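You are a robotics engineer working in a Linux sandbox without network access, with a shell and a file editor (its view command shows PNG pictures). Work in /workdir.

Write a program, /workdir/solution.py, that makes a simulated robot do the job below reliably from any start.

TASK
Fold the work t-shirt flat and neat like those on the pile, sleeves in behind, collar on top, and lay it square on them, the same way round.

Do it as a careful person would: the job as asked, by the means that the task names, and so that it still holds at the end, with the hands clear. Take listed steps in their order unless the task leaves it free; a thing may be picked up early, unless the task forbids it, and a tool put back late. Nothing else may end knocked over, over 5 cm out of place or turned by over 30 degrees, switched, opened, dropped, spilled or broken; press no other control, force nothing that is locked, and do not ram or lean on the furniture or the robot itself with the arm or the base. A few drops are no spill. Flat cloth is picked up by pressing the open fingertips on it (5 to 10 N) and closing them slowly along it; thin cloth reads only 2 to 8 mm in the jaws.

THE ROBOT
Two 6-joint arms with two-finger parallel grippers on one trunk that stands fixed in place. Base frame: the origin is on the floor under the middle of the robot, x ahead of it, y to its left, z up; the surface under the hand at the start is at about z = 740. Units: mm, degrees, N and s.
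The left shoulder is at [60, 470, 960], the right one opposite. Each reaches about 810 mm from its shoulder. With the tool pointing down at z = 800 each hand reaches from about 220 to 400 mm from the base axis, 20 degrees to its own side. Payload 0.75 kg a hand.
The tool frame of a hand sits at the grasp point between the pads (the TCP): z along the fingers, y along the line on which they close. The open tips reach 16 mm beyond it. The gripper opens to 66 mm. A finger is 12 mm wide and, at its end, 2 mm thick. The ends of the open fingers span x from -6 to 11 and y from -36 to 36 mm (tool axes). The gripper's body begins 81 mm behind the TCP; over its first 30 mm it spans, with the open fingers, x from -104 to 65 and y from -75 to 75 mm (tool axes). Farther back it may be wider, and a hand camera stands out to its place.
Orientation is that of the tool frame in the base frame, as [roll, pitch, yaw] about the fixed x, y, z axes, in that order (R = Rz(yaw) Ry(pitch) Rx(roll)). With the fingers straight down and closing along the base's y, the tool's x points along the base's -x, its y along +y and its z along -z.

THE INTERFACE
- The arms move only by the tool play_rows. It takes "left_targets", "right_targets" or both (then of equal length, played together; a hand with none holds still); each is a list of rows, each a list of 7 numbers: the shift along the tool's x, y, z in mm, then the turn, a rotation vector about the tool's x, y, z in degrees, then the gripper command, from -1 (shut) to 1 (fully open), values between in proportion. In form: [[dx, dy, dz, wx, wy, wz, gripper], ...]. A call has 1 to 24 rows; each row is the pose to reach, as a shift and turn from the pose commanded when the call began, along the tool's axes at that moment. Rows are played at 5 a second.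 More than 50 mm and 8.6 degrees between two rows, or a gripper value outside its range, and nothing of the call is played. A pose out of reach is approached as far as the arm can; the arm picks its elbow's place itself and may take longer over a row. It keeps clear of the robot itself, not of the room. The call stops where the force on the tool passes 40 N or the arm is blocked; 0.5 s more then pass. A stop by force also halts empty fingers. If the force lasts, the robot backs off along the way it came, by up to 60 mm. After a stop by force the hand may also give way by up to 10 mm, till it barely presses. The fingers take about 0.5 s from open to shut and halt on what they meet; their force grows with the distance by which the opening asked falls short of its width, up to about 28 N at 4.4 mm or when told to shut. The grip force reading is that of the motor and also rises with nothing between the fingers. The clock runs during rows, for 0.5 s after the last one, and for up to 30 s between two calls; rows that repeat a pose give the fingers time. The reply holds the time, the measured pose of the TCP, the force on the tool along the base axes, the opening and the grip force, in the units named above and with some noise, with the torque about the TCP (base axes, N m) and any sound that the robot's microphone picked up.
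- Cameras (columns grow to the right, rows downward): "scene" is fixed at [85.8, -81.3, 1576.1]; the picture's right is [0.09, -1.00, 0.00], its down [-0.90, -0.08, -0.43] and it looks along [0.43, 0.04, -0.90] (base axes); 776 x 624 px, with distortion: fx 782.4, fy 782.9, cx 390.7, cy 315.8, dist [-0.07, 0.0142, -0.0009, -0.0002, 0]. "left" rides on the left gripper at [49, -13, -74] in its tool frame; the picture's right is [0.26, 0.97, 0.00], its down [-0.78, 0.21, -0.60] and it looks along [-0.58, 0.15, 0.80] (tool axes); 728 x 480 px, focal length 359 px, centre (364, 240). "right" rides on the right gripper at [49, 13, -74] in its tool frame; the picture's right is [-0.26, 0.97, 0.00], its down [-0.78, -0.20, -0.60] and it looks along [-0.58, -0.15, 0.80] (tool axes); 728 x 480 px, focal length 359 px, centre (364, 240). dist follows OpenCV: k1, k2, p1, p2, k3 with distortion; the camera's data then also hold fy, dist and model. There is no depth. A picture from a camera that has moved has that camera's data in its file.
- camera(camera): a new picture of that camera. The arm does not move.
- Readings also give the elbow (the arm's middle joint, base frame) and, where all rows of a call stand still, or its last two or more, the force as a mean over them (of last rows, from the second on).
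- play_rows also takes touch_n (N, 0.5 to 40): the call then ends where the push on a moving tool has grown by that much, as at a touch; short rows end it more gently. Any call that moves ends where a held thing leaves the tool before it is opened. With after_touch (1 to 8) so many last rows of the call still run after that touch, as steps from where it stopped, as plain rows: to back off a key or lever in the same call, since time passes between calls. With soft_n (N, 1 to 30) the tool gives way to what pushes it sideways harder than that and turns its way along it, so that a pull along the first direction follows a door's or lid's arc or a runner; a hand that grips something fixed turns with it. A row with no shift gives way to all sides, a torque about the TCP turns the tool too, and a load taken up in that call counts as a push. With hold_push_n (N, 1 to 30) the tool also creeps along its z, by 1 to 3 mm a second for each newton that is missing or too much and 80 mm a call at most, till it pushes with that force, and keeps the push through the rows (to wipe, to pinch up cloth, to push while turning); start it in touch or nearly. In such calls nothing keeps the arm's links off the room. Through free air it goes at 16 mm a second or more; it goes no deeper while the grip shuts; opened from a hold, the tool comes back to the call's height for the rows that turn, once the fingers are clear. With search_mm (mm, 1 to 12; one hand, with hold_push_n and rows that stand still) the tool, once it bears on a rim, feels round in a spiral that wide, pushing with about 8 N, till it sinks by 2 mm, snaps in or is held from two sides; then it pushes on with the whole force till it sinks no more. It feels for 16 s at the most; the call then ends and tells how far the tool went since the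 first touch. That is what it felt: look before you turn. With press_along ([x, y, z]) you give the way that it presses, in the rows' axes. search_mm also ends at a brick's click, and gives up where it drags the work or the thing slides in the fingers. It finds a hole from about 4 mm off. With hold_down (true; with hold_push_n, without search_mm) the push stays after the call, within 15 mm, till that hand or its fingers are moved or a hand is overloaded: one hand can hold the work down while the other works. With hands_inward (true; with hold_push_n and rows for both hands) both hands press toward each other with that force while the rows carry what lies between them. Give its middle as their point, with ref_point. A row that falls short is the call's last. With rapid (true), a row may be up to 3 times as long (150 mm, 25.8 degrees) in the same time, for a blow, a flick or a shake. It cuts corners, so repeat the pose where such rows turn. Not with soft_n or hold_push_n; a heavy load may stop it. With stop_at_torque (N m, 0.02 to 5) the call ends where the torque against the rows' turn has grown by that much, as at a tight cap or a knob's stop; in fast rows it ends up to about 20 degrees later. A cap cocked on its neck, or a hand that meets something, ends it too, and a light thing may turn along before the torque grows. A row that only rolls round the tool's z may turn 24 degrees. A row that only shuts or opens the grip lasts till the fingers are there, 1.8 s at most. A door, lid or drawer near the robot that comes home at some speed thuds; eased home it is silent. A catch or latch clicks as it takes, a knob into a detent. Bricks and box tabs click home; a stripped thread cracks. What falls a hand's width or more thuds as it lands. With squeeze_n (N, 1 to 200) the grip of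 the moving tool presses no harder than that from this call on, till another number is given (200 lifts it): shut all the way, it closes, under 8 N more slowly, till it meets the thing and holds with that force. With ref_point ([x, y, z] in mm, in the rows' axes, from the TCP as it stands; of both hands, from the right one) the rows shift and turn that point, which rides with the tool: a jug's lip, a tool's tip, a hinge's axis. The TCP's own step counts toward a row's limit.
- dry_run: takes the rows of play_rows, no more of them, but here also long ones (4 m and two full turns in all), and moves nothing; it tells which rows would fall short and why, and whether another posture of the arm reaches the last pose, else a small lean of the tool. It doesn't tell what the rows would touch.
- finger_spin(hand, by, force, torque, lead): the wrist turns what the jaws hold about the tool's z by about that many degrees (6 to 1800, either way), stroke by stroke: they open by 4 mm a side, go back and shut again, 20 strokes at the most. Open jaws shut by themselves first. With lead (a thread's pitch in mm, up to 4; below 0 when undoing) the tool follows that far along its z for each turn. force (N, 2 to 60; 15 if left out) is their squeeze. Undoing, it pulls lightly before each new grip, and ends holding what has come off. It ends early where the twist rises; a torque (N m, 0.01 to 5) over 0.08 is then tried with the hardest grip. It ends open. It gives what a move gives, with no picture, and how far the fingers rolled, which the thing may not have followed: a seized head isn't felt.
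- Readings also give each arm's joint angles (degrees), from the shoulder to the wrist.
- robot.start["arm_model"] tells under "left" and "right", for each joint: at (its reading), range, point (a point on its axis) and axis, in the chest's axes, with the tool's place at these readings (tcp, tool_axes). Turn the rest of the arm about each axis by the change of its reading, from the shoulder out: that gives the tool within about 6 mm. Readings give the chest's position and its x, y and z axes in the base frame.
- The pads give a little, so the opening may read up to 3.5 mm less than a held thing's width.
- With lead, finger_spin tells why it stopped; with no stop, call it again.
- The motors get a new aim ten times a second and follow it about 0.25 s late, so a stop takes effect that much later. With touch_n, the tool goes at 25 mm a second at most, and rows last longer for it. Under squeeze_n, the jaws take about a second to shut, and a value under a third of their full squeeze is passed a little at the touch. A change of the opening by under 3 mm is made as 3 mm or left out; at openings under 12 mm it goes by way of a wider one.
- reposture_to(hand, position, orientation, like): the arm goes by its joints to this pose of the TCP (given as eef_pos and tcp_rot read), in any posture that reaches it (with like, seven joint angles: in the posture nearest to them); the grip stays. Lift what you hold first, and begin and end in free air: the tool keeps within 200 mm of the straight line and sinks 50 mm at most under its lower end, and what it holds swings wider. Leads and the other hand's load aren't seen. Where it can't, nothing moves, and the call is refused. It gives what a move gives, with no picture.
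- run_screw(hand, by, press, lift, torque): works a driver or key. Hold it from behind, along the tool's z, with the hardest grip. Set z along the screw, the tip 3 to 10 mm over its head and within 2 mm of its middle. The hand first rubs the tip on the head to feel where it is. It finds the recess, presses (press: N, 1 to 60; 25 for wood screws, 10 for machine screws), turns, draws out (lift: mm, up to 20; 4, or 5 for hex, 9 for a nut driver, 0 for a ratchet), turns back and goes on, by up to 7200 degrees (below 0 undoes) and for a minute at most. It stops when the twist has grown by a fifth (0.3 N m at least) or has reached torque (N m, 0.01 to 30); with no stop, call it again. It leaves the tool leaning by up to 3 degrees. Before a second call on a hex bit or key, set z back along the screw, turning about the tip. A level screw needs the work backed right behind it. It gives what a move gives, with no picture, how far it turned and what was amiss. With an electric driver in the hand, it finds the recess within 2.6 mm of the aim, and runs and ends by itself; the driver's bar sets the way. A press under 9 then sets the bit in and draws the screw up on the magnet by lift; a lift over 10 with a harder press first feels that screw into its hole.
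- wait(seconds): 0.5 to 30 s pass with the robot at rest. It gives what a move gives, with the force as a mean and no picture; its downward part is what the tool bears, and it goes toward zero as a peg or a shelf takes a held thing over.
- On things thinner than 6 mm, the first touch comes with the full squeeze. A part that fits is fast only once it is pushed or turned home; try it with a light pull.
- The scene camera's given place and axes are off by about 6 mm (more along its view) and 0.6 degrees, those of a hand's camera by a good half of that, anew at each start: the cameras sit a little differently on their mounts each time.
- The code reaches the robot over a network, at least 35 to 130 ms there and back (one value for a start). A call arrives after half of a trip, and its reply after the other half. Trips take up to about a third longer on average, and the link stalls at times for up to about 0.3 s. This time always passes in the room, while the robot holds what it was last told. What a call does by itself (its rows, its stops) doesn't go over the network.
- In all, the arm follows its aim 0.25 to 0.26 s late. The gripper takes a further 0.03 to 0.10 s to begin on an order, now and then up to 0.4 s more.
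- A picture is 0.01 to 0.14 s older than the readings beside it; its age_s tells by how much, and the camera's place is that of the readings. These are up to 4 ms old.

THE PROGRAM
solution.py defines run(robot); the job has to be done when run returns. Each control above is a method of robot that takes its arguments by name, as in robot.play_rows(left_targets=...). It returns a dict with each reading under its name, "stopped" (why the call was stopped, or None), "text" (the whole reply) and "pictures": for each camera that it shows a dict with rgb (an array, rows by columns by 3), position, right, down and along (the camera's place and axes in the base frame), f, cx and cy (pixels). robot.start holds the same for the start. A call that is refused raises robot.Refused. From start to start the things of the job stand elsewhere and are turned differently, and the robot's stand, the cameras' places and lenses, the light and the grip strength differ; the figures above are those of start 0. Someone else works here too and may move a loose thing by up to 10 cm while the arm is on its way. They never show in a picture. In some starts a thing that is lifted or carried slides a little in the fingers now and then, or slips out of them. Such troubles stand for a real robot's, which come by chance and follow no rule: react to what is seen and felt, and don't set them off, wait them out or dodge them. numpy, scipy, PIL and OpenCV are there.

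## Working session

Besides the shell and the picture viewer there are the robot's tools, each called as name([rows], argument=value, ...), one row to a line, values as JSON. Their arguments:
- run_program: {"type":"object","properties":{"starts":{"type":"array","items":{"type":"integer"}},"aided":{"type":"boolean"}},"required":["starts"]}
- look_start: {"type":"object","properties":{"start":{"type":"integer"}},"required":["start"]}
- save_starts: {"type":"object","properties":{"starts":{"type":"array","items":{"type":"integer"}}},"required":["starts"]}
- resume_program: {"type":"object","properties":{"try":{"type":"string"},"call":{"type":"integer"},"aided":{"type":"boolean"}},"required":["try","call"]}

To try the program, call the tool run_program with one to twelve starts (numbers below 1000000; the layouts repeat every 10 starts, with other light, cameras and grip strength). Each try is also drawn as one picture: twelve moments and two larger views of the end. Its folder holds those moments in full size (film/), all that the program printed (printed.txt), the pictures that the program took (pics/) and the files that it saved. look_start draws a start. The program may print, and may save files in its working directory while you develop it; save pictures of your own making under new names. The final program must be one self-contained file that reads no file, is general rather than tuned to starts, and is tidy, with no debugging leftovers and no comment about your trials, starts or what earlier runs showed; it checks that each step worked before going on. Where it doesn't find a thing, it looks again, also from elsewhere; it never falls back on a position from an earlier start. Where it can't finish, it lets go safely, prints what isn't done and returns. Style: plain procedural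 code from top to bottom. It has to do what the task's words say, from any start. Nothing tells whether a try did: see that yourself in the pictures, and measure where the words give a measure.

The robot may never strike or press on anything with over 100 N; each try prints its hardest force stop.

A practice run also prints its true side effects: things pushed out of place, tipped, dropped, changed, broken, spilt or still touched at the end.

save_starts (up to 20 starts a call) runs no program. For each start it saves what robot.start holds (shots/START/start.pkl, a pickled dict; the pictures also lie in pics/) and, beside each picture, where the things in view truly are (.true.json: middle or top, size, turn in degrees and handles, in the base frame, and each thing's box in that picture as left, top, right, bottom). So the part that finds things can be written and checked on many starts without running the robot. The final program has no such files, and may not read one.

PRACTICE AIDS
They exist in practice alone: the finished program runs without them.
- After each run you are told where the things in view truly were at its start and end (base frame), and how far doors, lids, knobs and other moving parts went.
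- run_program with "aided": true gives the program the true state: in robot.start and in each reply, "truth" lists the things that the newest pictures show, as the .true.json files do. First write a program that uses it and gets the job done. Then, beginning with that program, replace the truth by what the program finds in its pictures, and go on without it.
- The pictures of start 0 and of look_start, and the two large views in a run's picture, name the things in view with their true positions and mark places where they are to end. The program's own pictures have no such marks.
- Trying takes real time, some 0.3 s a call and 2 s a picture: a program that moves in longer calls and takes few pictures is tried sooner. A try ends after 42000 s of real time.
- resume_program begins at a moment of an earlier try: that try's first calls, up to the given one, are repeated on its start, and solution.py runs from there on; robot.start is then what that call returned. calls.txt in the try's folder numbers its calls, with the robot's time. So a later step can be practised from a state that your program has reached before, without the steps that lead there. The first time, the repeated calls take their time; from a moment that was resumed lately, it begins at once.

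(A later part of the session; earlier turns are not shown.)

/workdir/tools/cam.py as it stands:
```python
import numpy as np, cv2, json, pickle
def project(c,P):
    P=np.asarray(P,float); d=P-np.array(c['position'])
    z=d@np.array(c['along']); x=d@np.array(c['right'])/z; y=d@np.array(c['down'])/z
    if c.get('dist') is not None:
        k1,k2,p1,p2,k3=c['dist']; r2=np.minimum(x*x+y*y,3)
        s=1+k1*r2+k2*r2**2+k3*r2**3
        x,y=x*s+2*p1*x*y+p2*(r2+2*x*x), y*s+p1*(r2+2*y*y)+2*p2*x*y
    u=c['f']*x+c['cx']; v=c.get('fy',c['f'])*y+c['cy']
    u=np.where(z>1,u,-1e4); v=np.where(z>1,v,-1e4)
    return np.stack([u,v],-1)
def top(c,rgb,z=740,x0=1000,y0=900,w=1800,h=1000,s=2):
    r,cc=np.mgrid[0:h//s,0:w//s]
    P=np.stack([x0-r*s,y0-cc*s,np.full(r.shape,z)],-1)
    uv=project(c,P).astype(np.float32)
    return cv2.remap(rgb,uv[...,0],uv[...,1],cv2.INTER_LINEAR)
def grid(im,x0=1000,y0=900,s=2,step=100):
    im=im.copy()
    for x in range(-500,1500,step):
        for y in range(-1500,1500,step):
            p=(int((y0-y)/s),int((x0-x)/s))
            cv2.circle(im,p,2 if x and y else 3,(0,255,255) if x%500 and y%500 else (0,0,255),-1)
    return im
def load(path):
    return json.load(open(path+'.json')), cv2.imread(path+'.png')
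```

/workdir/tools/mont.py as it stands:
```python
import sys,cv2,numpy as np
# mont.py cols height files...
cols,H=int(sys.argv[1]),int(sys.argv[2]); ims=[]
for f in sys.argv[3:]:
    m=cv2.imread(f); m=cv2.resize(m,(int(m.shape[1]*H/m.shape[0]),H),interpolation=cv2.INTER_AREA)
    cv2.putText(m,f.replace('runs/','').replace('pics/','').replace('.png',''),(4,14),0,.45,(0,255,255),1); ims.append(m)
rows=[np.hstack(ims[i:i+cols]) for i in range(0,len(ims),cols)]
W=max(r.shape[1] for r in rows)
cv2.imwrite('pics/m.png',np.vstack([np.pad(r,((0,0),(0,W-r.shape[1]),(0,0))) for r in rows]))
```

```bash
cd /workdir; cat tools/lib3.py; cat tools/push3.py; cat tools/build.py; cat tools/pv.py
```

```text
import numpy as np, cv2, json, time, builtins
from scipy.spatial.transform import Rotation as Rot
SHOULDER={'left':np.array([60.,470,960]),'right':np.array([60.,-470,960])}; SH=SHOULDER
S={}
LOG=open('log.txt','w',buffering=1); STATE=open('state.jsonl','w',buffering=1)
def print(*a): builtins.print(*a,file=LOG)
np.set_printoptions(suppress=True,linewidth=200)
class Trouble(Exception): pass
def way(deg): return np.array([np.cos(np.radians(deg)),np.sin(np.radians(deg))])
def ang(v): return np.degrees(np.arctan2(v[1],v[0]))
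def azim(h,p): return ang(np.array(p[:2])-SH[h][:2])
def frame(head,lean):
    return (Rot.from_rotvec([lean[1],-lean[0],0],degrees=True)*Rot.from_euler('z',head,degrees=True)).as_matrix()*[-1,1,-1]
def unframe(h,p,R):
    z=R[:,2]; n=np.hypot(z[0],z[1]); lean=z[:2]/max(n,1e-9)*np.degrees(np.arctan2(n,-z[2]))
    x=-(Rot.from_rotvec([-lean[1],lean[0],0],degrees=True).as_matrix()@R[:,0]); az=azim(h,p)
    return az+(ang(x)-az+180)%360-180,lean
def reaches(h,p,lean):
    t=np.radians(np.hypot(*lean)); z=np.append(np.array(lean)*np.pi/180*np.sinc(t/np.pi),-np.cos(t))
    w=np.array(p)-200*z-SH[h]; r=np.hypot(w[0],w[1]); d=np.linalg.norm(w)
    if d>597 or d<150 or r<60: return False
    e=np.arctan2(w[2],r)+np.arccos((305.8**2+d*d-300**2)/(2*305.8*d))
    f=(w-305.8*np.array([w[0]/r*np.cos(e),w[1]/r*np.cos(e),np.sin(e)]))/300
    return 10.5<np.degrees(e)<170 and f@z>np.cos(np.radians(119))
def leaned(h,p,lean):
    out=way(azim(h,p))
    for t in range(0,125):
        if reaches(h,p,lean+out*t): return lean+out*t
    raise Trouble(f'{h} hand cannot reach {np.round(p)}')
def meas(h,r=None): return np.array((r or S['last'])[h+'_eef_pos'],float)
def sync(h,r):
    p=meas(h,r); head,lean=unframe(h,p,Rot.from_euler('xyz',r[h+'_tcp_rot'],degrees=True).as_matrix())
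    S[h]=np.array([*p,head,*lean,S[h][6] if h in S else 1.])
def note():
    S['n']+=1; STATE.write(json.dumps({'n':S['n'],**{h:S[h].tolist() for h in SH}})+'\n')
def init(robot):
    S['robot']=robot; S['last']=robot.start; S['n']=0
    for h in SH: sync(h,robot.start)
    if RESUME:
        S['n']=RESUME['n']
        for h in SH:
            s=RESUME[h]
            if len(s)==3: head,lean=unframe(h,s[0],np.array(s[1])); s=[*s[0],head,*lean,s[2]]
            S[h]=np.array(s,float)
def pos(h): return S[h][:3].copy()
def head(h): return S[h][3]
def W(p=None,head=None,lean=None,grip=None): return p,head,lean,grip
def move(left=None,right=None,step=45,turn=8,quiet=False,**kw):
    ways={h:w for h,w in (('left',left),('right',right)) if w}; cur={h:S[h].copy() for h in ways}; rows={h:[] for h in ways}
    for i in range(max(map(len,ways.values()))):
        nxt={}
        for h,w in ways.items():
            p,hd,lean,g=w[i] if i<len(w) else W(); s=cur[h].copy()
            if p is not None: s[:3]=p
            if hd is not None: s[3]=hd
            if g is not None: s[6]=g
            if lean is not None: s[4:6]=lean*way(azim(h,s)) if np.isscalar(lean) else lean
            s[3]=np.clip(s[3],azim(h,s)-171,azim(h,s)+171); s[4:6]=leaned(h,s[:3],s[4:6]); nxt[h]=s
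        k=1
        while True:
            seg={}; worst=0
            for h in ways:
                seg[h]=np.linspace(cur[h],nxt[h],k+1)
                for s in seg[h][1:-1]: s[4:6]=leaned(h,s[:3],s[4:6])
                d=np.diff(seg[h],axis=0); Rs=Rot.from_matrix([frame(s[3],s[4:6]) for s in seg[h]])
                roll=not d[:,[0,1,2,4,5]].any()
                worst=max(worst,np.linalg.norm(d[:,:3],axis=1).max()/step,np.abs(d[:,3]).max()/(23 if roll else 30),0 if roll else np.degrees((Rs[:-1].inv()*Rs[1:]).magnitude().max())/turn)
            if worst<=1: break
            k=max(k+1,int(k*min(worst,4)))
        for h in ways: rows[h]+=list(seg[h][1:])
        cur=nxt
    for a in range(0,len(rows[h]),24):
        args={}
        for h in ways:
            R0=frame(S[h][3],S[h][4:6])
            args[h+'_targets']=[[*map(float,R0.T@(s[:3]-S[h][:3])),*map(float,Rot.from_matrix(R0.T@frame(s[3],s[4:6])).as_rotvec(degrees=True)),float(s[6])] for s in rows[h][a:a+24]]
        r=S['last']=S['robot'].play_rows(**args,**kw)
        for h in ways:
            S[h]=rows[h][a:a+24][-1].copy()
            if not quiet: print(f"#{S['n']+1} t{r['time']:.1f} {h[0]}",np.round(S[h][:6]).astype(int),'err',np.round(meas(h)-S[h][:3]).astype(int),'F',np.round(r[h+'_ft_force']).astype(int),'w',r[h+'_grip_width'],r[h+'_gripper_force'])
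        if r['stopped'] or 'short' in r['text']:
            for h in ways: sync(h,r)
            note(); print('STOP',r['stopped'],[l for l in r['text'].split('\n') if 'short' in l]); raise Trouble('stopped')
        note()
    return r
def look(name='scene'):
    r=S['robot'].camera(camera=name); note(); print('call',S['n'],'picture',name)
    for t in r.get('truth',[]):
        if t['name']=='work t-shirt': print('  shirt',np.array(t['own_corners']).astype(int).tolist(),np.array(t['neck']).astype(int).tolist(),t['lies_open'],t['top_z'],np.array(t['corners']).astype(int)[:,:2].tolist())
        elif name=='scene': print('  ',t['name'][:6],t['centre'],t.get('yaw'))
    return r
def pinch_lean(h,xy,hd,z):
    """the head nearest to hd, and the least lean about the closing line, that reach xy"""
    for cost in range(0,140,2):
        for d in range(-cost,cost+1,2):
            for t in {cost-abs(d),abs(d)-cost}:
                lean=way(hd+d)*t
                if abs(t)<=42 and all(reaches(h,[*(xy-lean*.26),z+dz],lean) for dz in (0,60)): return hd+d,lean
    raise Trouble('pinch out of reach')
def pinch(goals,open_=1,depth=8,floor=741,n=5):
    ways={}; low={}
    for h,(xy,hd) in goals.items():
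        hd,lean=pinch_lean(h,np.array(xy,float),hd,floor+5); tip=np.array([*xy,floor])-16*frame(hd,lean)[:,2]; q=lambda z:tip+[0,0,z]
        print('pinch',h,np.round(xy),round(hd),np.round(lean)); low[h]=(q(-depth),hd,lean)
        ways[h]=[W(q(130),hd,lean,open_),W(q(50),lean=lean),W(q(20)),W(q(3)),W(q(-depth))]
    move(**ways,quiet=True)
    for k in range(4):
        try:
            ways={}
            for h,(p,hd,lean) in low.items():
                g=min(open_,S['last'][h+'_grip_width']/33-1)
                ways[h]=[W(p-[0,0,.3*(i%2)],hd,lean,x) for i,x in enumerate(np.linspace(g,-1,n+1).tolist()+[-1,-1])]
            return move(**ways)
        except Trouble: pass
def release(hs,by=(0,0,0),up=120,g=.3):
    by=np.array(by,float)
    return move(**{h:[W(pos(h)+by*.3+[0,0,.5],grip=-.3),W(pos(h)+by*.6+[0,0,1],grip=g),W(pos(h)+by+[0,0,10]),W(pos(h)+by+[0,0,up],grip=1)] for h in hs})
def park():
    move([W([300,560,1100],20,0)],[W([300,-620,1100],-30,0)],quiet=True); return look()
def overview(h,p,tilt=40):
    move(**{h:[W(p,azim(h,p),tilt,1),W(head=azim(h,p)+(168 if h=='left' else -168)),W()]},quiet=True)
    r=look(h); move(**{h:[W(head=azim(h,p))]},quiet=True); return r
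def pair(c,z,th,D,hl,hr,lean=0):
    """hands D either side of c, the left one in direction th"""
    e=way(th)*D; return W([*(c+e),z],hl+th,lean),W([*(c-e),z],hr+th,lean)
def both(pairs,**k): return move([a for a,b in pairs],[b for a,b in pairs],**k)

HALF=np.array([186.,143.]); GYR=122.
def turned(a,r):
    c,s=np.cos(a),np.sin(a)
    return np.stack([c*r[...,0]-s*r[...,1],s*r[...,0]+c*r[...,1]],-1)
def world(pose,r): return pose[...,:2]+turned(pose[...,2],np.asarray(r,float))
def slabs():
    r=S['robot'].camera(camera='scene'); note()
    T=sorted([t for t in r['truth'] if t['name'].startswith('folded')],key=lambda t:t['centre'][2])
    return [np.array([*t['centre'][:2],np.radians(t['yaw']+90)]) for t in T]
def push_set():
    out=[]
    for ax in (0,1):
        for sg in (-1,1):
            for off in (-.7,-.45,-.2,0,.2,.45,.7):
                for dev in (-.25,0,.25):
                    r=np.zeros(2); r[ax]=sg*HALF[ax]; r[1-ax]=off*HALF[1-ax]
                    n=np.zeros(2); n[ax]=-sg
                    for s in (10,20,35,55,80,110,145): out.append([*r,*n,*turned(dev,n),s])
    return np.array(out)
def slide(pose,A,frac=1.):
    s=A[...,6]*frac; w=(A[...,0]*A[...,5]-A[...,1]*A[...,4])/GYR**2*s+1e-9
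    d=turned(w/2,A[...,4:6])*(s*np.sinc(w/2/np.pi))[...,None]
    return np.concatenate([world(pose,d),(pose[...,2]+w)[...,None]],-1)
def plan_push(pose,goal,ymax):
    A=push_set(); A=A[np.abs(slide(np.zeros(3),A)[:,2])<.8]
    beam=np.array([pose]); first=np.array([-1]); spent=np.zeros(1); best=(1e9,None)
    corners=HALF*[[1,1],[1,-1],[-1,1],[-1,-1]]; xmin=min(200,world(pose,corners)[:,0].min()-3); ymax=max(ymax,world(pose,corners)[:,1].max()+3)
    for depth in range(5):
        P=beam[:,None]; ok=True
        for fr in (0,.5,1):
            Q=slide(P,A[None],fr); n=turned(Q[...,2],A[None,:,2:4]); tip=world(Q,A[None,:,:2])-(35*n if fr==0 else 0)
            d=np.linalg.norm(tip-91*n-SH['right'][:2],axis=-1)
            ok=ok&(tip[...,0]-110*np.maximum(n[...,0],0)-70*np.abs(n[...,1])>190)&(tip[...,0]>235)&(d<585)&(d>200)
            if fr:
                for k in corners:
                    q=world(Q,k); ok=ok&(q[...,0]>xmin)&(q[...,1]<ymax)
        err=np.hypot(np.linalg.norm(Q[...,:2]-goal[:2],axis=-1),200*(Q[...,2]-goal[2]))
        cost=spent[:,None]+12+A[None,:,6]*.03; tot=np.where(ok,np.maximum(err,.3*err+8)+cost,1e9)
        idx=np.argsort(tot,axis=None)[:20000]; i,j=np.unravel_index(idx,tot.shape)
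        _,k=np.unique(np.round(Q[i,j]/[14,14,.07]),axis=0,return_index=True); k=np.sort(k)[:200]; i,j=i[k],j[k]
        beam=Q[i,j]; first=j if depth==0 else first[i]; spent=cost[i,j]
        if tot[i[0],j[0]]<best[0]: best=(tot[i[0],j[0]],first[0],depth+1)
    return A[best[1]],best
def do_push(pose,a,h='right',z=751):
    Q=[slide(pose,a,f) for f in np.linspace(0,1,5)]; N=[turned(q[2],a[2:4]) for q in Q]; P=[world(q,a[:2]) for q in Q]
    az=azim(h,P[2]); hd=az+(ang(N[2])-az+180)%360-180
    if abs(hd-az)>135: hd-=180*np.sign(hd-az)
    q=lambda p,z,n:W(np.array([*p,z])-16*frame(hd,25*n)[:,2],hd,25*n,-1)
    s=P[0]-35*N[0]; e=P[-1]+6*N[-1]
    move(**{h:[W([*(s-40*N[0]),960],hd,0,-1),q(s,800,N[0]),q(s,z,N[0])]},quiet=True)
    move(**{h:[q(p,z,n) for p,n in zip(P[:-1]+[e,e],N+N[-1:])]+[q(e-35*N[-1],z+3,N[-1])]},step=25,quiet=True)
    move(**{h:[q(e-55*N[-1],900,N[-1])]},quiet=True)
    return Q[-1]
def bring(goal,ymax,tol=22):
    for i in range(8):
        T=slabs(); pose=T[0]; print('pile',[(np.round(p[:2]).tolist(),round(np.degrees(p[2]))) for p in T])
        if np.hypot(np.linalg.norm(pose[:2]-goal[:2]),200*(pose[2]-goal[2]))<tol: break
        a,b=plan_push(pose,goal,ymax); e=do_push(pose,a); print('push',np.round(a,2),b[2],'->',np.round(e[:2]),round(np.degrees(e[2])))
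    return T[-1]
def report(pose):
    r=S['robot'].camera(camera='scene'); note()
    for t in r['truth']:
        if t['name']=='work t-shirt':
            loc=lambda P:np.round(turned(-pose[2],np.array(P)[...,:2]-pose[:2])).astype(int).tolist()
            print('call',S['n'],'corners',loc(t['corners']),'neck',loc(t['neck']),t['neck'][2],'own',loc(t['own_corners']),'top',t['top_z'])
        else: print(t['centre'],t['yaw']+90)
import sys,json
st=None
if len(sys.argv)>2:
    st=[json.loads(l) for l in open(f'/workdir/runs/{sys.argv[2]}/state.jsonl')]
    st=[s for s in st if s['n']==int(sys.argv[3])][0]
open('/workdir/solution.py','w').write(f'RESUME={st!r}\n'+open('/workdir/tools/lib3.py').read()+open(sys.argv[1]).read())
# pv.py cols cx cy axis z files... : top views in the pile's frame (collar up) with the 286x372 box -> pics/m.png
import sys; sys.path.insert(0,'/workdir/tools')
from cam import *
def pview(f,cx,cy,ax,z,s=.8,hu=250,hv=210):
    c,im=load(f.replace('.png','')); r,cc=np.mgrid[0:int(2*hu/s),0:int(2*hv/s)]; u=hu-r*s; v=hv-cc*s; a=np.radians(ax)
    uv=project(c,np.stack([cx+u*np.cos(a)-v*np.sin(a),cy+u*np.sin(a)+v*np.cos(a),np.full(r.shape,z)],-1)).astype(np.float32)
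    t=cv2.remap(im,uv[...,0],uv[...,1],cv2.INTER_CUBIC).astype(float)
    b=(t[...,0]>t[...,2]*1.2); g=140/max(np.median(t[...,0][b]),20) if b.any() else 1
    t=np.clip(t*g,0,255).astype(np.uint8)
    cv2.rectangle(t,(int((hv-143)/s),int((hu-186)/s)),(int((hv+143)/s),int((hu+186)/s)),(0,0,255),1)
    cv2.putText(t,f.replace('runs/','').replace('pics/',''),(4,14),0,.45,(0,0,255),1); return t
if __name__=='__main__':
    cols=int(sys.argv[1]); cx,cy,ax,z=map(float,sys.argv[2:6]); ims=[pview(f,cx,cy,ax,z) for f in sys.argv[6:]]
    rows=[np.hstack(ims[i:i+cols]) for i in range(0,len(ims),cols)]; W=max(r.shape[1] for r in rows)
    cv2.imwrite('/workdir/pics/m.png',np.vstack([np.pad(r,((0,0),(0,W-r.shape[1]),(0,0))) for r in rows]))
```

```bash
cd /workdir; ls runs/008_start0 runs/008_start0/pics runs/025_start0 runs/025_start0/pics runs/013_start0/pics runs/041_start0 runs/041_start0/pics; cat runs/008_start0/log.txt | cut -c1-220 | head -60; cat exp.py
```

```text
runs/008_start0:
calls.txt
film
film.png
log.txt
pics
printed.txt
solution.py
state.jsonl

runs/008_start0/pics:
000_left.json
000_left.png
000_right.json
000_right.png
000_scene.json
000_scene.png
002_scene.json
002_scene.png
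008_scene.json
008_scene.png
018_scene.json
018_scene.png

runs/013_start0/pics:
021_scene.json
021_scene.png
028_scene.json
028_scene.png
030_scene.json
030_scene.png
035_left.json
035_left.png

runs/025_start0:
calls.txt
film
film.png
log.txt
pics
printed.txt
solution.py
state.jsonl

runs/025_start0/pics:
030_scene.json
030_scene.png
037_scene.json
037_scene.png

runs/041_start0:
calls.txt
film
film.png
log.txt
pics
printed.txt
solution.py
state.jsonl

runs/041_start0/pics:
000_left.json
000_left.png
000_right.json
000_right.png
000_scene.json
000_scene.png
002_scene.json
002_scene.png
004_left.json
004_left.png
005_right.json
005_right.png
008_left.json
008_left.png
009_right.json
009_right.png
013_left.json
013_left.png
014_right.json
014_right.png
018_left.json
018_left.png
019_right.json
019_right.png
022_left.json
022_left.png
023_right.json
023_right.png
#1 t2.4 l cmd [ 300.  400. 1000.] err [ 2.8 -3.2 -2.4] rot [-0.7  0.1  0.3] F [3.5, -0.9, 1.1] w 65.9 0.0 j [16, -19, 0, 121, 1, 77, 0] 
#1 t2.4 r cmd [ 350. -400. 1000.] err [-0.7  4.3 -1.1] rot [ 0.4  0.6 -0.1] F [4.5, 0.7, 0.8] w 65.9 0.0 j [14, -10, 0, 113, 0, 78, 0] 
call 2 picture scene
TRUTH scene [[448, -24, 742], [388, -80, 741], [519, -139, 741], [373, 32, 741]] [506, -73, 748] 0.13 869.0 [[609, -79], [416, 59], [353, 16], [441, -204]]
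pinch right [383.  21.] yaw -46 lean 0
#3 t14.0 r cmd [383.  21. 749.] err [ 4.5  4.6 10.3] rot [ 0.6 -0.6  0.3] F [-3.1, -5.3, 6.8] w 6.2 15.6 j [57, 66, 0, 36, 0, 76, 102] 
#4 t19.4 r cmd [ 400.   -3. 1267.] err [  7.5   3.5 -16.6] rot [-1.8  1.3 -0.3] F [5.4, 5.7, 3.7] w 4.8 27.7 j [54, 22, 0, 36, 0, 69, 0] 
#5 t24.3 r cmd [ 400. -260. 1160.] err [ 2.5  3.4 -2.8] rot [ 0.2  0.4 -0. ] F [5.4, 3.4, 3.4] w 4.8 28.0 j [32, 14, 0, 53, 0, 114, 0] 
call 6 picture scene
TRUTH scene [[417, -83, 755], [531, -24, 741], [344, -8, 741], [395, -262, 1140]] [395, -246, 793] 0.19 1171.0 [[444, -245], [512, 101], [322, 38], [366, -272]]
pinch left [531. -39.] yaw -70 lean 39
#7 t40.5 l cmd [528. -30. 745.] err [  1.3 -12.3  20.7] rot [-2.3 -1.  -0.2] F [3.4, -2.9, 9.4] w 7.1 13.6 j [42, 65, 0, 48, 34, 34, -50] 
#8 t41.4 l cmd [528. -30. 745.] err [  1.2 -12.3  20.7] rot [-2.3 -1.  -0.2] F [1.0, -1.6, 9.4] w 7.1 13.5 j [42, 65, 0, 48, 34, 34, -50] 
#9 t47.0 l cmd [ 307.  510. 1077.] err [-1.7 -2.8 -5.9] rot [-1.9 -0.3 -0.1] F [0.3, -2.4, 1.7] w 6.6 11.6 j [-10, -34, 0, 121, 1, 73, -70] 
#9 t47.0 r cmd [ 307. -110. 1077.] err [-4.3  7.3  0.2] rot [0.2 0.1 0.9] F [-3.1, -0.7, -3.4] w 4.8 27.9 j [56, 2, 0, 86, 2, 72, 24] 
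#10 t49.5 l cmd [600. 510. 860.] err [ -3.9 -11.2  -8.4] rot [-1.7  0.8 -0.6] F [-8.0, -2.4, -0.5] w 6.4 11.7 j [-4, 44, 0, 62, 2, 75, -65] 
#10 t49.5 r cmd [ 600. -110.  820.] err [-9.  13.1 -2.6] rot [-0.1  1.1  0.8] F [-8.5, -4.5, 0.0] w 4.8 27.3 j [35, 62, 0, 35, 0, 66, 4] 
#11 t51.5 r cmd [ 600. -110.  940.] err [ -4.1   4.2 -20.5] rot [-1.   2.   0.3] F [0.1, 0.3, -2.4] w 65.7 0.0 j [34, 52, 0, 36, 0, 70, 4] 
#12 t53.8 r cmd [ 350. -400. 1000.] err [1.5 4.2 1.5] rot [ 0.8 -0.  -0.1] F [2.9, 2.0, 0.4] w 65.7 0.0 j [14, -10, 0, 112, 1, 77, 0] 
call 13 picture scene
TRUTH scene [[372, 354, 742], [578, 526, 824], [235, 382, 741], [677, -36, 751]] [316, 49, 742] 0.61 868.0 [[700, -25], [601, 563], [217, 412], [358, -14]]
def run(robot):
    init(robot)
    park()
    move([W([380,260,1320],azim('left',[380,260]),40),W(head=azim('left',[380,260])+168),W(),W()],[W([400,-420,1330],8,38),W(head=8-168),W(),W()],quiet=True)
    look('left'); look('right')
    move([W([450,100,1000],azim('left',[450,100])+168,25),W(),W()],[W([480,-320,1000],20-168,20),W(),W()],quiet=True)
    look('left'); look('right')
    move([W([450,100,1000],-20,0),W([500,60,960]),W(),W()],[W([480,-320,1000],134,0),W([590,-320,940]),W(),W()],quiet=True)
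    look('left'); look('right')
    move([W([350,300,1000],0,0),W([350,250,960]),W(),W()],[W([480,-320,1000],20,0),W([300,0,960],0),W(),W()],quiet=True)
    look('left'); look('right')
    move([W([350,300,1000],80,0),W([420,-60,960],100),W(),W()],[W([300,-300,1000],0,0),W([330,-560,960],0),W(),W()],quiet=True)
    look('left'); look('right')
```

```bash
cd /workdir; for r in 008_start0 013_start0 025_start0 035_start0 039_start0 038_start0; do echo "== $r"; awk '/^def run\(/{f=1} f' runs/$r/solution.py; done; grep -n "def pinch" -A22 runs/013_start0/solution.py; cat runs/013_start0/log.txt | cut -c1-200 | head -30
```

```text
== 008_start0
def run(robot):
    init(robot)
    both([([300,400,1000],)],[([350,-400,1000],)])
    t=look(); c=np.array(t['own_corners'][3])[:2]; d=unit(np.array(t['centre'][:2])-c)
    pinch({'right':(c+15*d,ang(d))})
    a=pos('right')
    move(None,[G('right',p) for p in (a+[0,0,100],[400,-20,1100],[400,0,1300],[400,0,1450],[400,-20,1380],[400,-130,1260],[400,-260,1160])])
    t=look(); c=np.array(t['own_corners'][1])[:2]
    pinch({'left':(c+[0,-15],-90)})
    a=pos('left')
    both([(a+[0,0,200],),([260,510,1230],-60,None,30),([260,510,1150],-60,None,30),([400,510,930],-60),([600,510,860],-60)],[([400,-260,1160],),([260,-110,1230],30,None,30),([260,-110,1150],30,None,30),([400,-110,930],30),([600,-110,820],30)])
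    release(['right'])
    move(None,[G('right',[350,-400,1000])])
    look()
== 013_start0
def run(robot):
    init(robot)
    release(['left'])
    pinch({'right':((515,-35),168),'left':((256,240),-81)},open_=.1)
    a=pos('right'); b=pos('left')
    both([(b+[0,0,150],-81),([380,270,1100],-90),([480,310,1380],-90,None,60),([560,310,1370],-90,None,60)],
         [(a+[0,0,150],168),([450,-80,1100],120),([480,-85,1380],90,None,60),([560,-85,1370],90,None,60)])
    look()
    both([([440,310,1270],-90,None,40),([300,310,1150],-90)],[([440,-85,1270],90,None,40),([300,-85,1150],90)])
    look()
    both([([330,100,1100],-90),([330,100,1100],-90,1),([300,300,1200],None,1,20)],[(pos('right'),90)]*3)
    overview('left',[380,280,1320],back=False)
== 025_start0
def run(robot):
    init(robot)
    def P(y,yaw,xf=590,L=280):
        return [([520,y,1400],yaw,None,50),([270,y,1410],yaw,None,50),([262,y,1400],yaw,None,50),([260,y,1390],yaw,None,50),([300,y,1330],yaw,None,50),([400,y,1280],yaw,None,40),([xf+45,y,758+L+15],yaw),([xf,y,758+L],yaw),([xf-L*.7,y,758+L*.7],yaw),([xf-L-5,y,775],yaw)]
    both(P(340,-90),P(-55,90))
    release(['left','right']); park()
== 035_start0
def run(robot):
    init(robot)
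    pose=bring(np.array([450,-305,np.radians(-50)]),-60); print('pose',pose)
    pinch({'left':((565,14),-20),'right':((290,14),0)})
    b=pos('left'); a=pos('right'); hl=head('left'); hr=head('right'); D=(565-290)/2+6
    move([W(b+[0,0,60])],[W(a+[0,0,60])]); look()
    th=np.degrees(pose[2])+180
    both([pair(np.array(c),z,t,D,hl,hr) for t,c,z in ((0,(440,80),1000),(20,(450,100),1200),(55,(480,60),1290),(90,(500,-50),1300),(th,world(pose,[-20,70]),1300))]); look()
== 039_start0
def run(robot):
    init(robot)
    pose=np.array([443,-296,np.radians(-46)]); th=134; hl=-20; hr=0
    def go(P,**k): move([W([*world(pose,[-170,v]),790+H],hl+th,0) for v,H,_,_ in P],[W([*world(pose,[124,v]),790+H],hr+th,0) for _,_,v,H in P],**k)
    go([(0,450,20,450),(-110,365,-90,355),(-160,320,-145,310),(-160,270,-145,265)],step=35); report(pose)
    go([(-125,240,-120,238),(88,35,88,35),(116,18,116,18)],step=30)
    release(['left','right']); park(); report(pose)
== 038_start0
def run(robot):
    init(robot)
    pose=np.array([443,-296,np.radians(-46)])
    pat(pose,-145,-90,44); move(right=[W([300,-620,1100],-30,0)],quiet=True); report(pose)
    pat(pose,-70,-85,44); pat(pose,0,-60,44); pat(pose,-150,0,-46); move(right=[W([300,-620,1100],-30,0)],quiet=True); report(pose)
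96:def pinch_pose(h,xy,yaw):
97-    p=np.array([xy[0],xy[1],757.]); az=azim(h,p); best=None
98-    for d in range(-90,91,10):
99-        y=az+(yaw+d-az+90)%180-90 if abs((yaw+d-az+180)%360-180)>125 else az+(yaw+d-az+180)%360-180
100-        for t in range(-42,43,3):
101-            R=rot([0,0,1],y)@rot([0,-1,0],t)@DOWN
102-            if joints(h,p,R) is not None and joints(h,p+[0,0,50],R) is not None:
103-                c=abs(d)+abs(t)*.8
104-                if best is None or c<best[0]: best=(c,R,y,t)
105-    if best is None: print('UNREACHABLE',h,xy); return rot([0,0,1],az)@rot([0,-1,0],42)@DOWN,az
106-    print('pinch',h,np.round(xy),'yaw',round(best[2]),'lean',best[3])
107-    return best[1],best[2]
108-def truth(r=None):
109-    r=r or S['last']
110-    for t in r['truth']:
111-        if t['name']=='work t-shirt': return t
112-def look(name='scene'):
113-    r=S['robot'].camera(camera=name); note(); t=truth(r) if 'truth' in r else None; print('call',S['n'],'picture',name)
114-    if t: print('TRUTH',name,np.array(t['own_corners']).astype(int).tolist(),np.array(t['neck']).astype(int).tolist(),t['lies_open'],t['top_z'],np.array(t['corners']).astype(int)[:,:2].tolist())
115-    return t
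116-def pos(h): return S[h][0].copy()
117:def pinch(goals,open_=1,depth=8,floor=741):
118-    """goals: {hand:(xy,yaw)}"""
119-    way={}
120-    for h,(xy,yaw) in goals.items():
121-        R,y=pinch_pose(h,xy,yaw); S[h+'yaw']=y
122-        tip=np.array([xy[0],xy[1],floor])-16*R[:,2]; q=lambda z:tip+[0,0,z]
123-        gs=np.linspace(open_,-1,6)[1:].tolist()+[-1,-1]
124-        way[h]=[G(h,q(130),y,open_),(q(50),R,None),(q(20),None,None),(q(3),None,None),(q(-depth),None,None),(q(-depth-.3),None,None)]+[(q(-depth-.3*(i%2)),None,g) for i,g in enumerate(gs)]
125-    return move(**way)
126-def release(hs,by=(0,0,0),up=120,g=0.3):
127-    by=np.array(by,float)
128-    return move(**{h:[(pos(h)+by*.3+[0,0,.5],None,-.3),(pos(h)+by*.6+[0,0,1],None,g),(pos(h)+by+[0,0,10],None,g),G(h,pos(h)+by+[0,0,up],heading(h),1)] for h in hs})
129-def heading(h):
130-    R=S[h][1]; z=R[:,2]; ax=np.cross(z,[0,0,-1]); n=np.linalg.norm(ax)
131-    if n>1e-6: R=rot(ax,np.degrees(np.arctan2(n,-z[2])))@R
132-    return np.degrees(np.arctan2(-R[1,0],-R[0,0]))
133-def overview(h,p,tilt=40,back=True,roll=None):
134-    roll=roll or (170 if h=='left' else -170); az=azim(h,p)
135-    move(**{h:[G(h,p,None,1,tilt)]},rapid=True,step=100,turn=16)
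136-    move(**{h:[G(h,p,az+roll,1,tilt),(None,None,None)]},turn=23)
137-    t=look(h)
138-    if back: move(**{h:[G(h,p,None,1,tilt)]},turn=23)
139-    return t
#14 t56.1 l cmd [600. 510. 980.] err [ -2.4  -5.7 -14.8] rot [-1.5  1.8 -0.5] F [-3.9, -0.5, -2.5] w 65.9 0.1 j [-4, 42, 0, 43, 1, 96, -65] 
pinch right [515 -35] yaw 168 lean -24
pinch left [256 240] yaw -81 lean 0
#15 t61.5 l cmd [256. 240. 777.] err [ 2.2 -4.3  2.1] rot [-1.  -0.5  0.1] F [1.4, -0.9, 1.1] w 35.8 0.0 j [50, 16, 0, 131, 1, 32, -32] 
#15 t61.5 r cmd [509. -34. 776.] err [-0.5  0.8  1. ] rot [-0.4  0.8  0.2] F [-6.8, -8.5, 0.7] w 37.7 0.1 j [51, 65, 0, 40, -23, 67, -110] 
#16 t70.2 l cmd [256. 240. 749.] err [ 4.7 -6.5  9.2] rot [-1.8 -1.   0. ] F [-1.3, 2.9, 18.9] w 7.0 6.5 j [50, 20, 0, 131, 1, 27, -32] 
#16 t70.2 r cmd [509. -34. 748.] err [3.  5.3 9.7] rot [ 0.6 -0.8  0.1] F [3.4, 5.3, 8.5] w 2.4 21.7 j [51, 67, 0, 39, -24, 63, -108] 
#17 t75.1 l cmd [ 560.  310. 1370.] err [-1.9  3.4 -6.5] rot [-1.   1.6 -0.3] F [-7.6, 2.1, -8.2] w 6.2 3.9 j [17, 10, 0, 38, 2, 65, -72] 
#17 t75.1 r cmd [ 560.  -85. 1370.] err [-1.   2.1 -6.8] rot [-0.5  1.7  0.3] F [-6.7, -4.1, -6.5] w 2.2 21.2 j [38, 25, 0, 33, 0, 34, -52] 
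call 18 picture scene
TRUTH scene [[583, -24, 768], [620, 317, 793], [571, 285, 1221], [621, -102, 1229]] [520, 121, 1301] 0.12 1374.0 [[630, -96], [618, 397], [592, 388], [554, -79]]
#19 t78.3 l cmd [ 300.  310. 1150.] err [ 2.2  1.7 -0.6] rot [-0.8  0.1  0.1] F [2.3, -1.3, 0.7] w 3.9 28.2 j [33, -11, 0, 85, 1, 106, -57] 
#19 t78.3 r cmd [ 300.  -85. 1150.] err [-0.2  0.1  4.3] rot [ 0.5 -0.8  0.4] F [-0.7, 0.5, 0.1] w 2.2 21.4 j [58, 26, 0, 34, 0, 117, -32] 
call 20 picture scene
TRUTH scene [[602, -19, 742], [524, 371, 753], [281, 298, 1003], [245, -148, 1013]] [247, 123, 1098] 0.42 1158.0 [[602, -19], [524, 383], [266, 385], [244, -155]]
#21 t82.2 l cmd [ 300.  300. 1200.] err [-1.2  1.3  0.8] rot [-0.6 -0.1 -0.8] F [2.3, -2.2, 4.5] w 65.7 0.2 j [34, -20, 0, 86, 1, 94, -1] 
#21 t82.2 r cmd [ 300.  -85. 1150.] err [-0.4 -0.1  4. ] rot [ 0.3 -0.7  0.4] F [-0.6, -0.8, -0.3] w 2.2 21.2 j [58, 26, 0, 34, 0, 117, -32] 
#22 t83.4 l cmd [ 380.  280. 1320.] err [-1.6  4.7  0.9] rot [-0.4  0.4 -0.5] F [-3.7, 0.7, -5.7] w 65.7 0.0 j [29, -6, 0, 52, 2, 95, -1] 
#23 t85.8 l cmd [ 380.  280. 1320.] err [ 1.9  3.7 -2. ] rot [-0.5  0.4 -0.3] F [2.9, -2.0, 5.1] w 65.7 0.1 j [29, -6, 0, 53, 2, 94, 169] 
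call 24 picture left
TRUTH left [[641, -26, 742], [446, 366, 755], [310, 102, 761], [229, -117, 1011]] [301, 16, 975] 0.4 1155.0 [[641, -26], [441, 376], [277, 288], [237, -136]]
```

```bash
cd /workdir; python3 tools/mont.py 3 480 runs/008_start0/pics/002_scene.png runs/008_start0/pics/008_scene.png runs/008_start0/pics/018_scene.png runs/025_start0/pics/030_scene.png runs/025_start0/pics/037_scene.png start0/pics/000_scene.png
```

```text
(no output)
```

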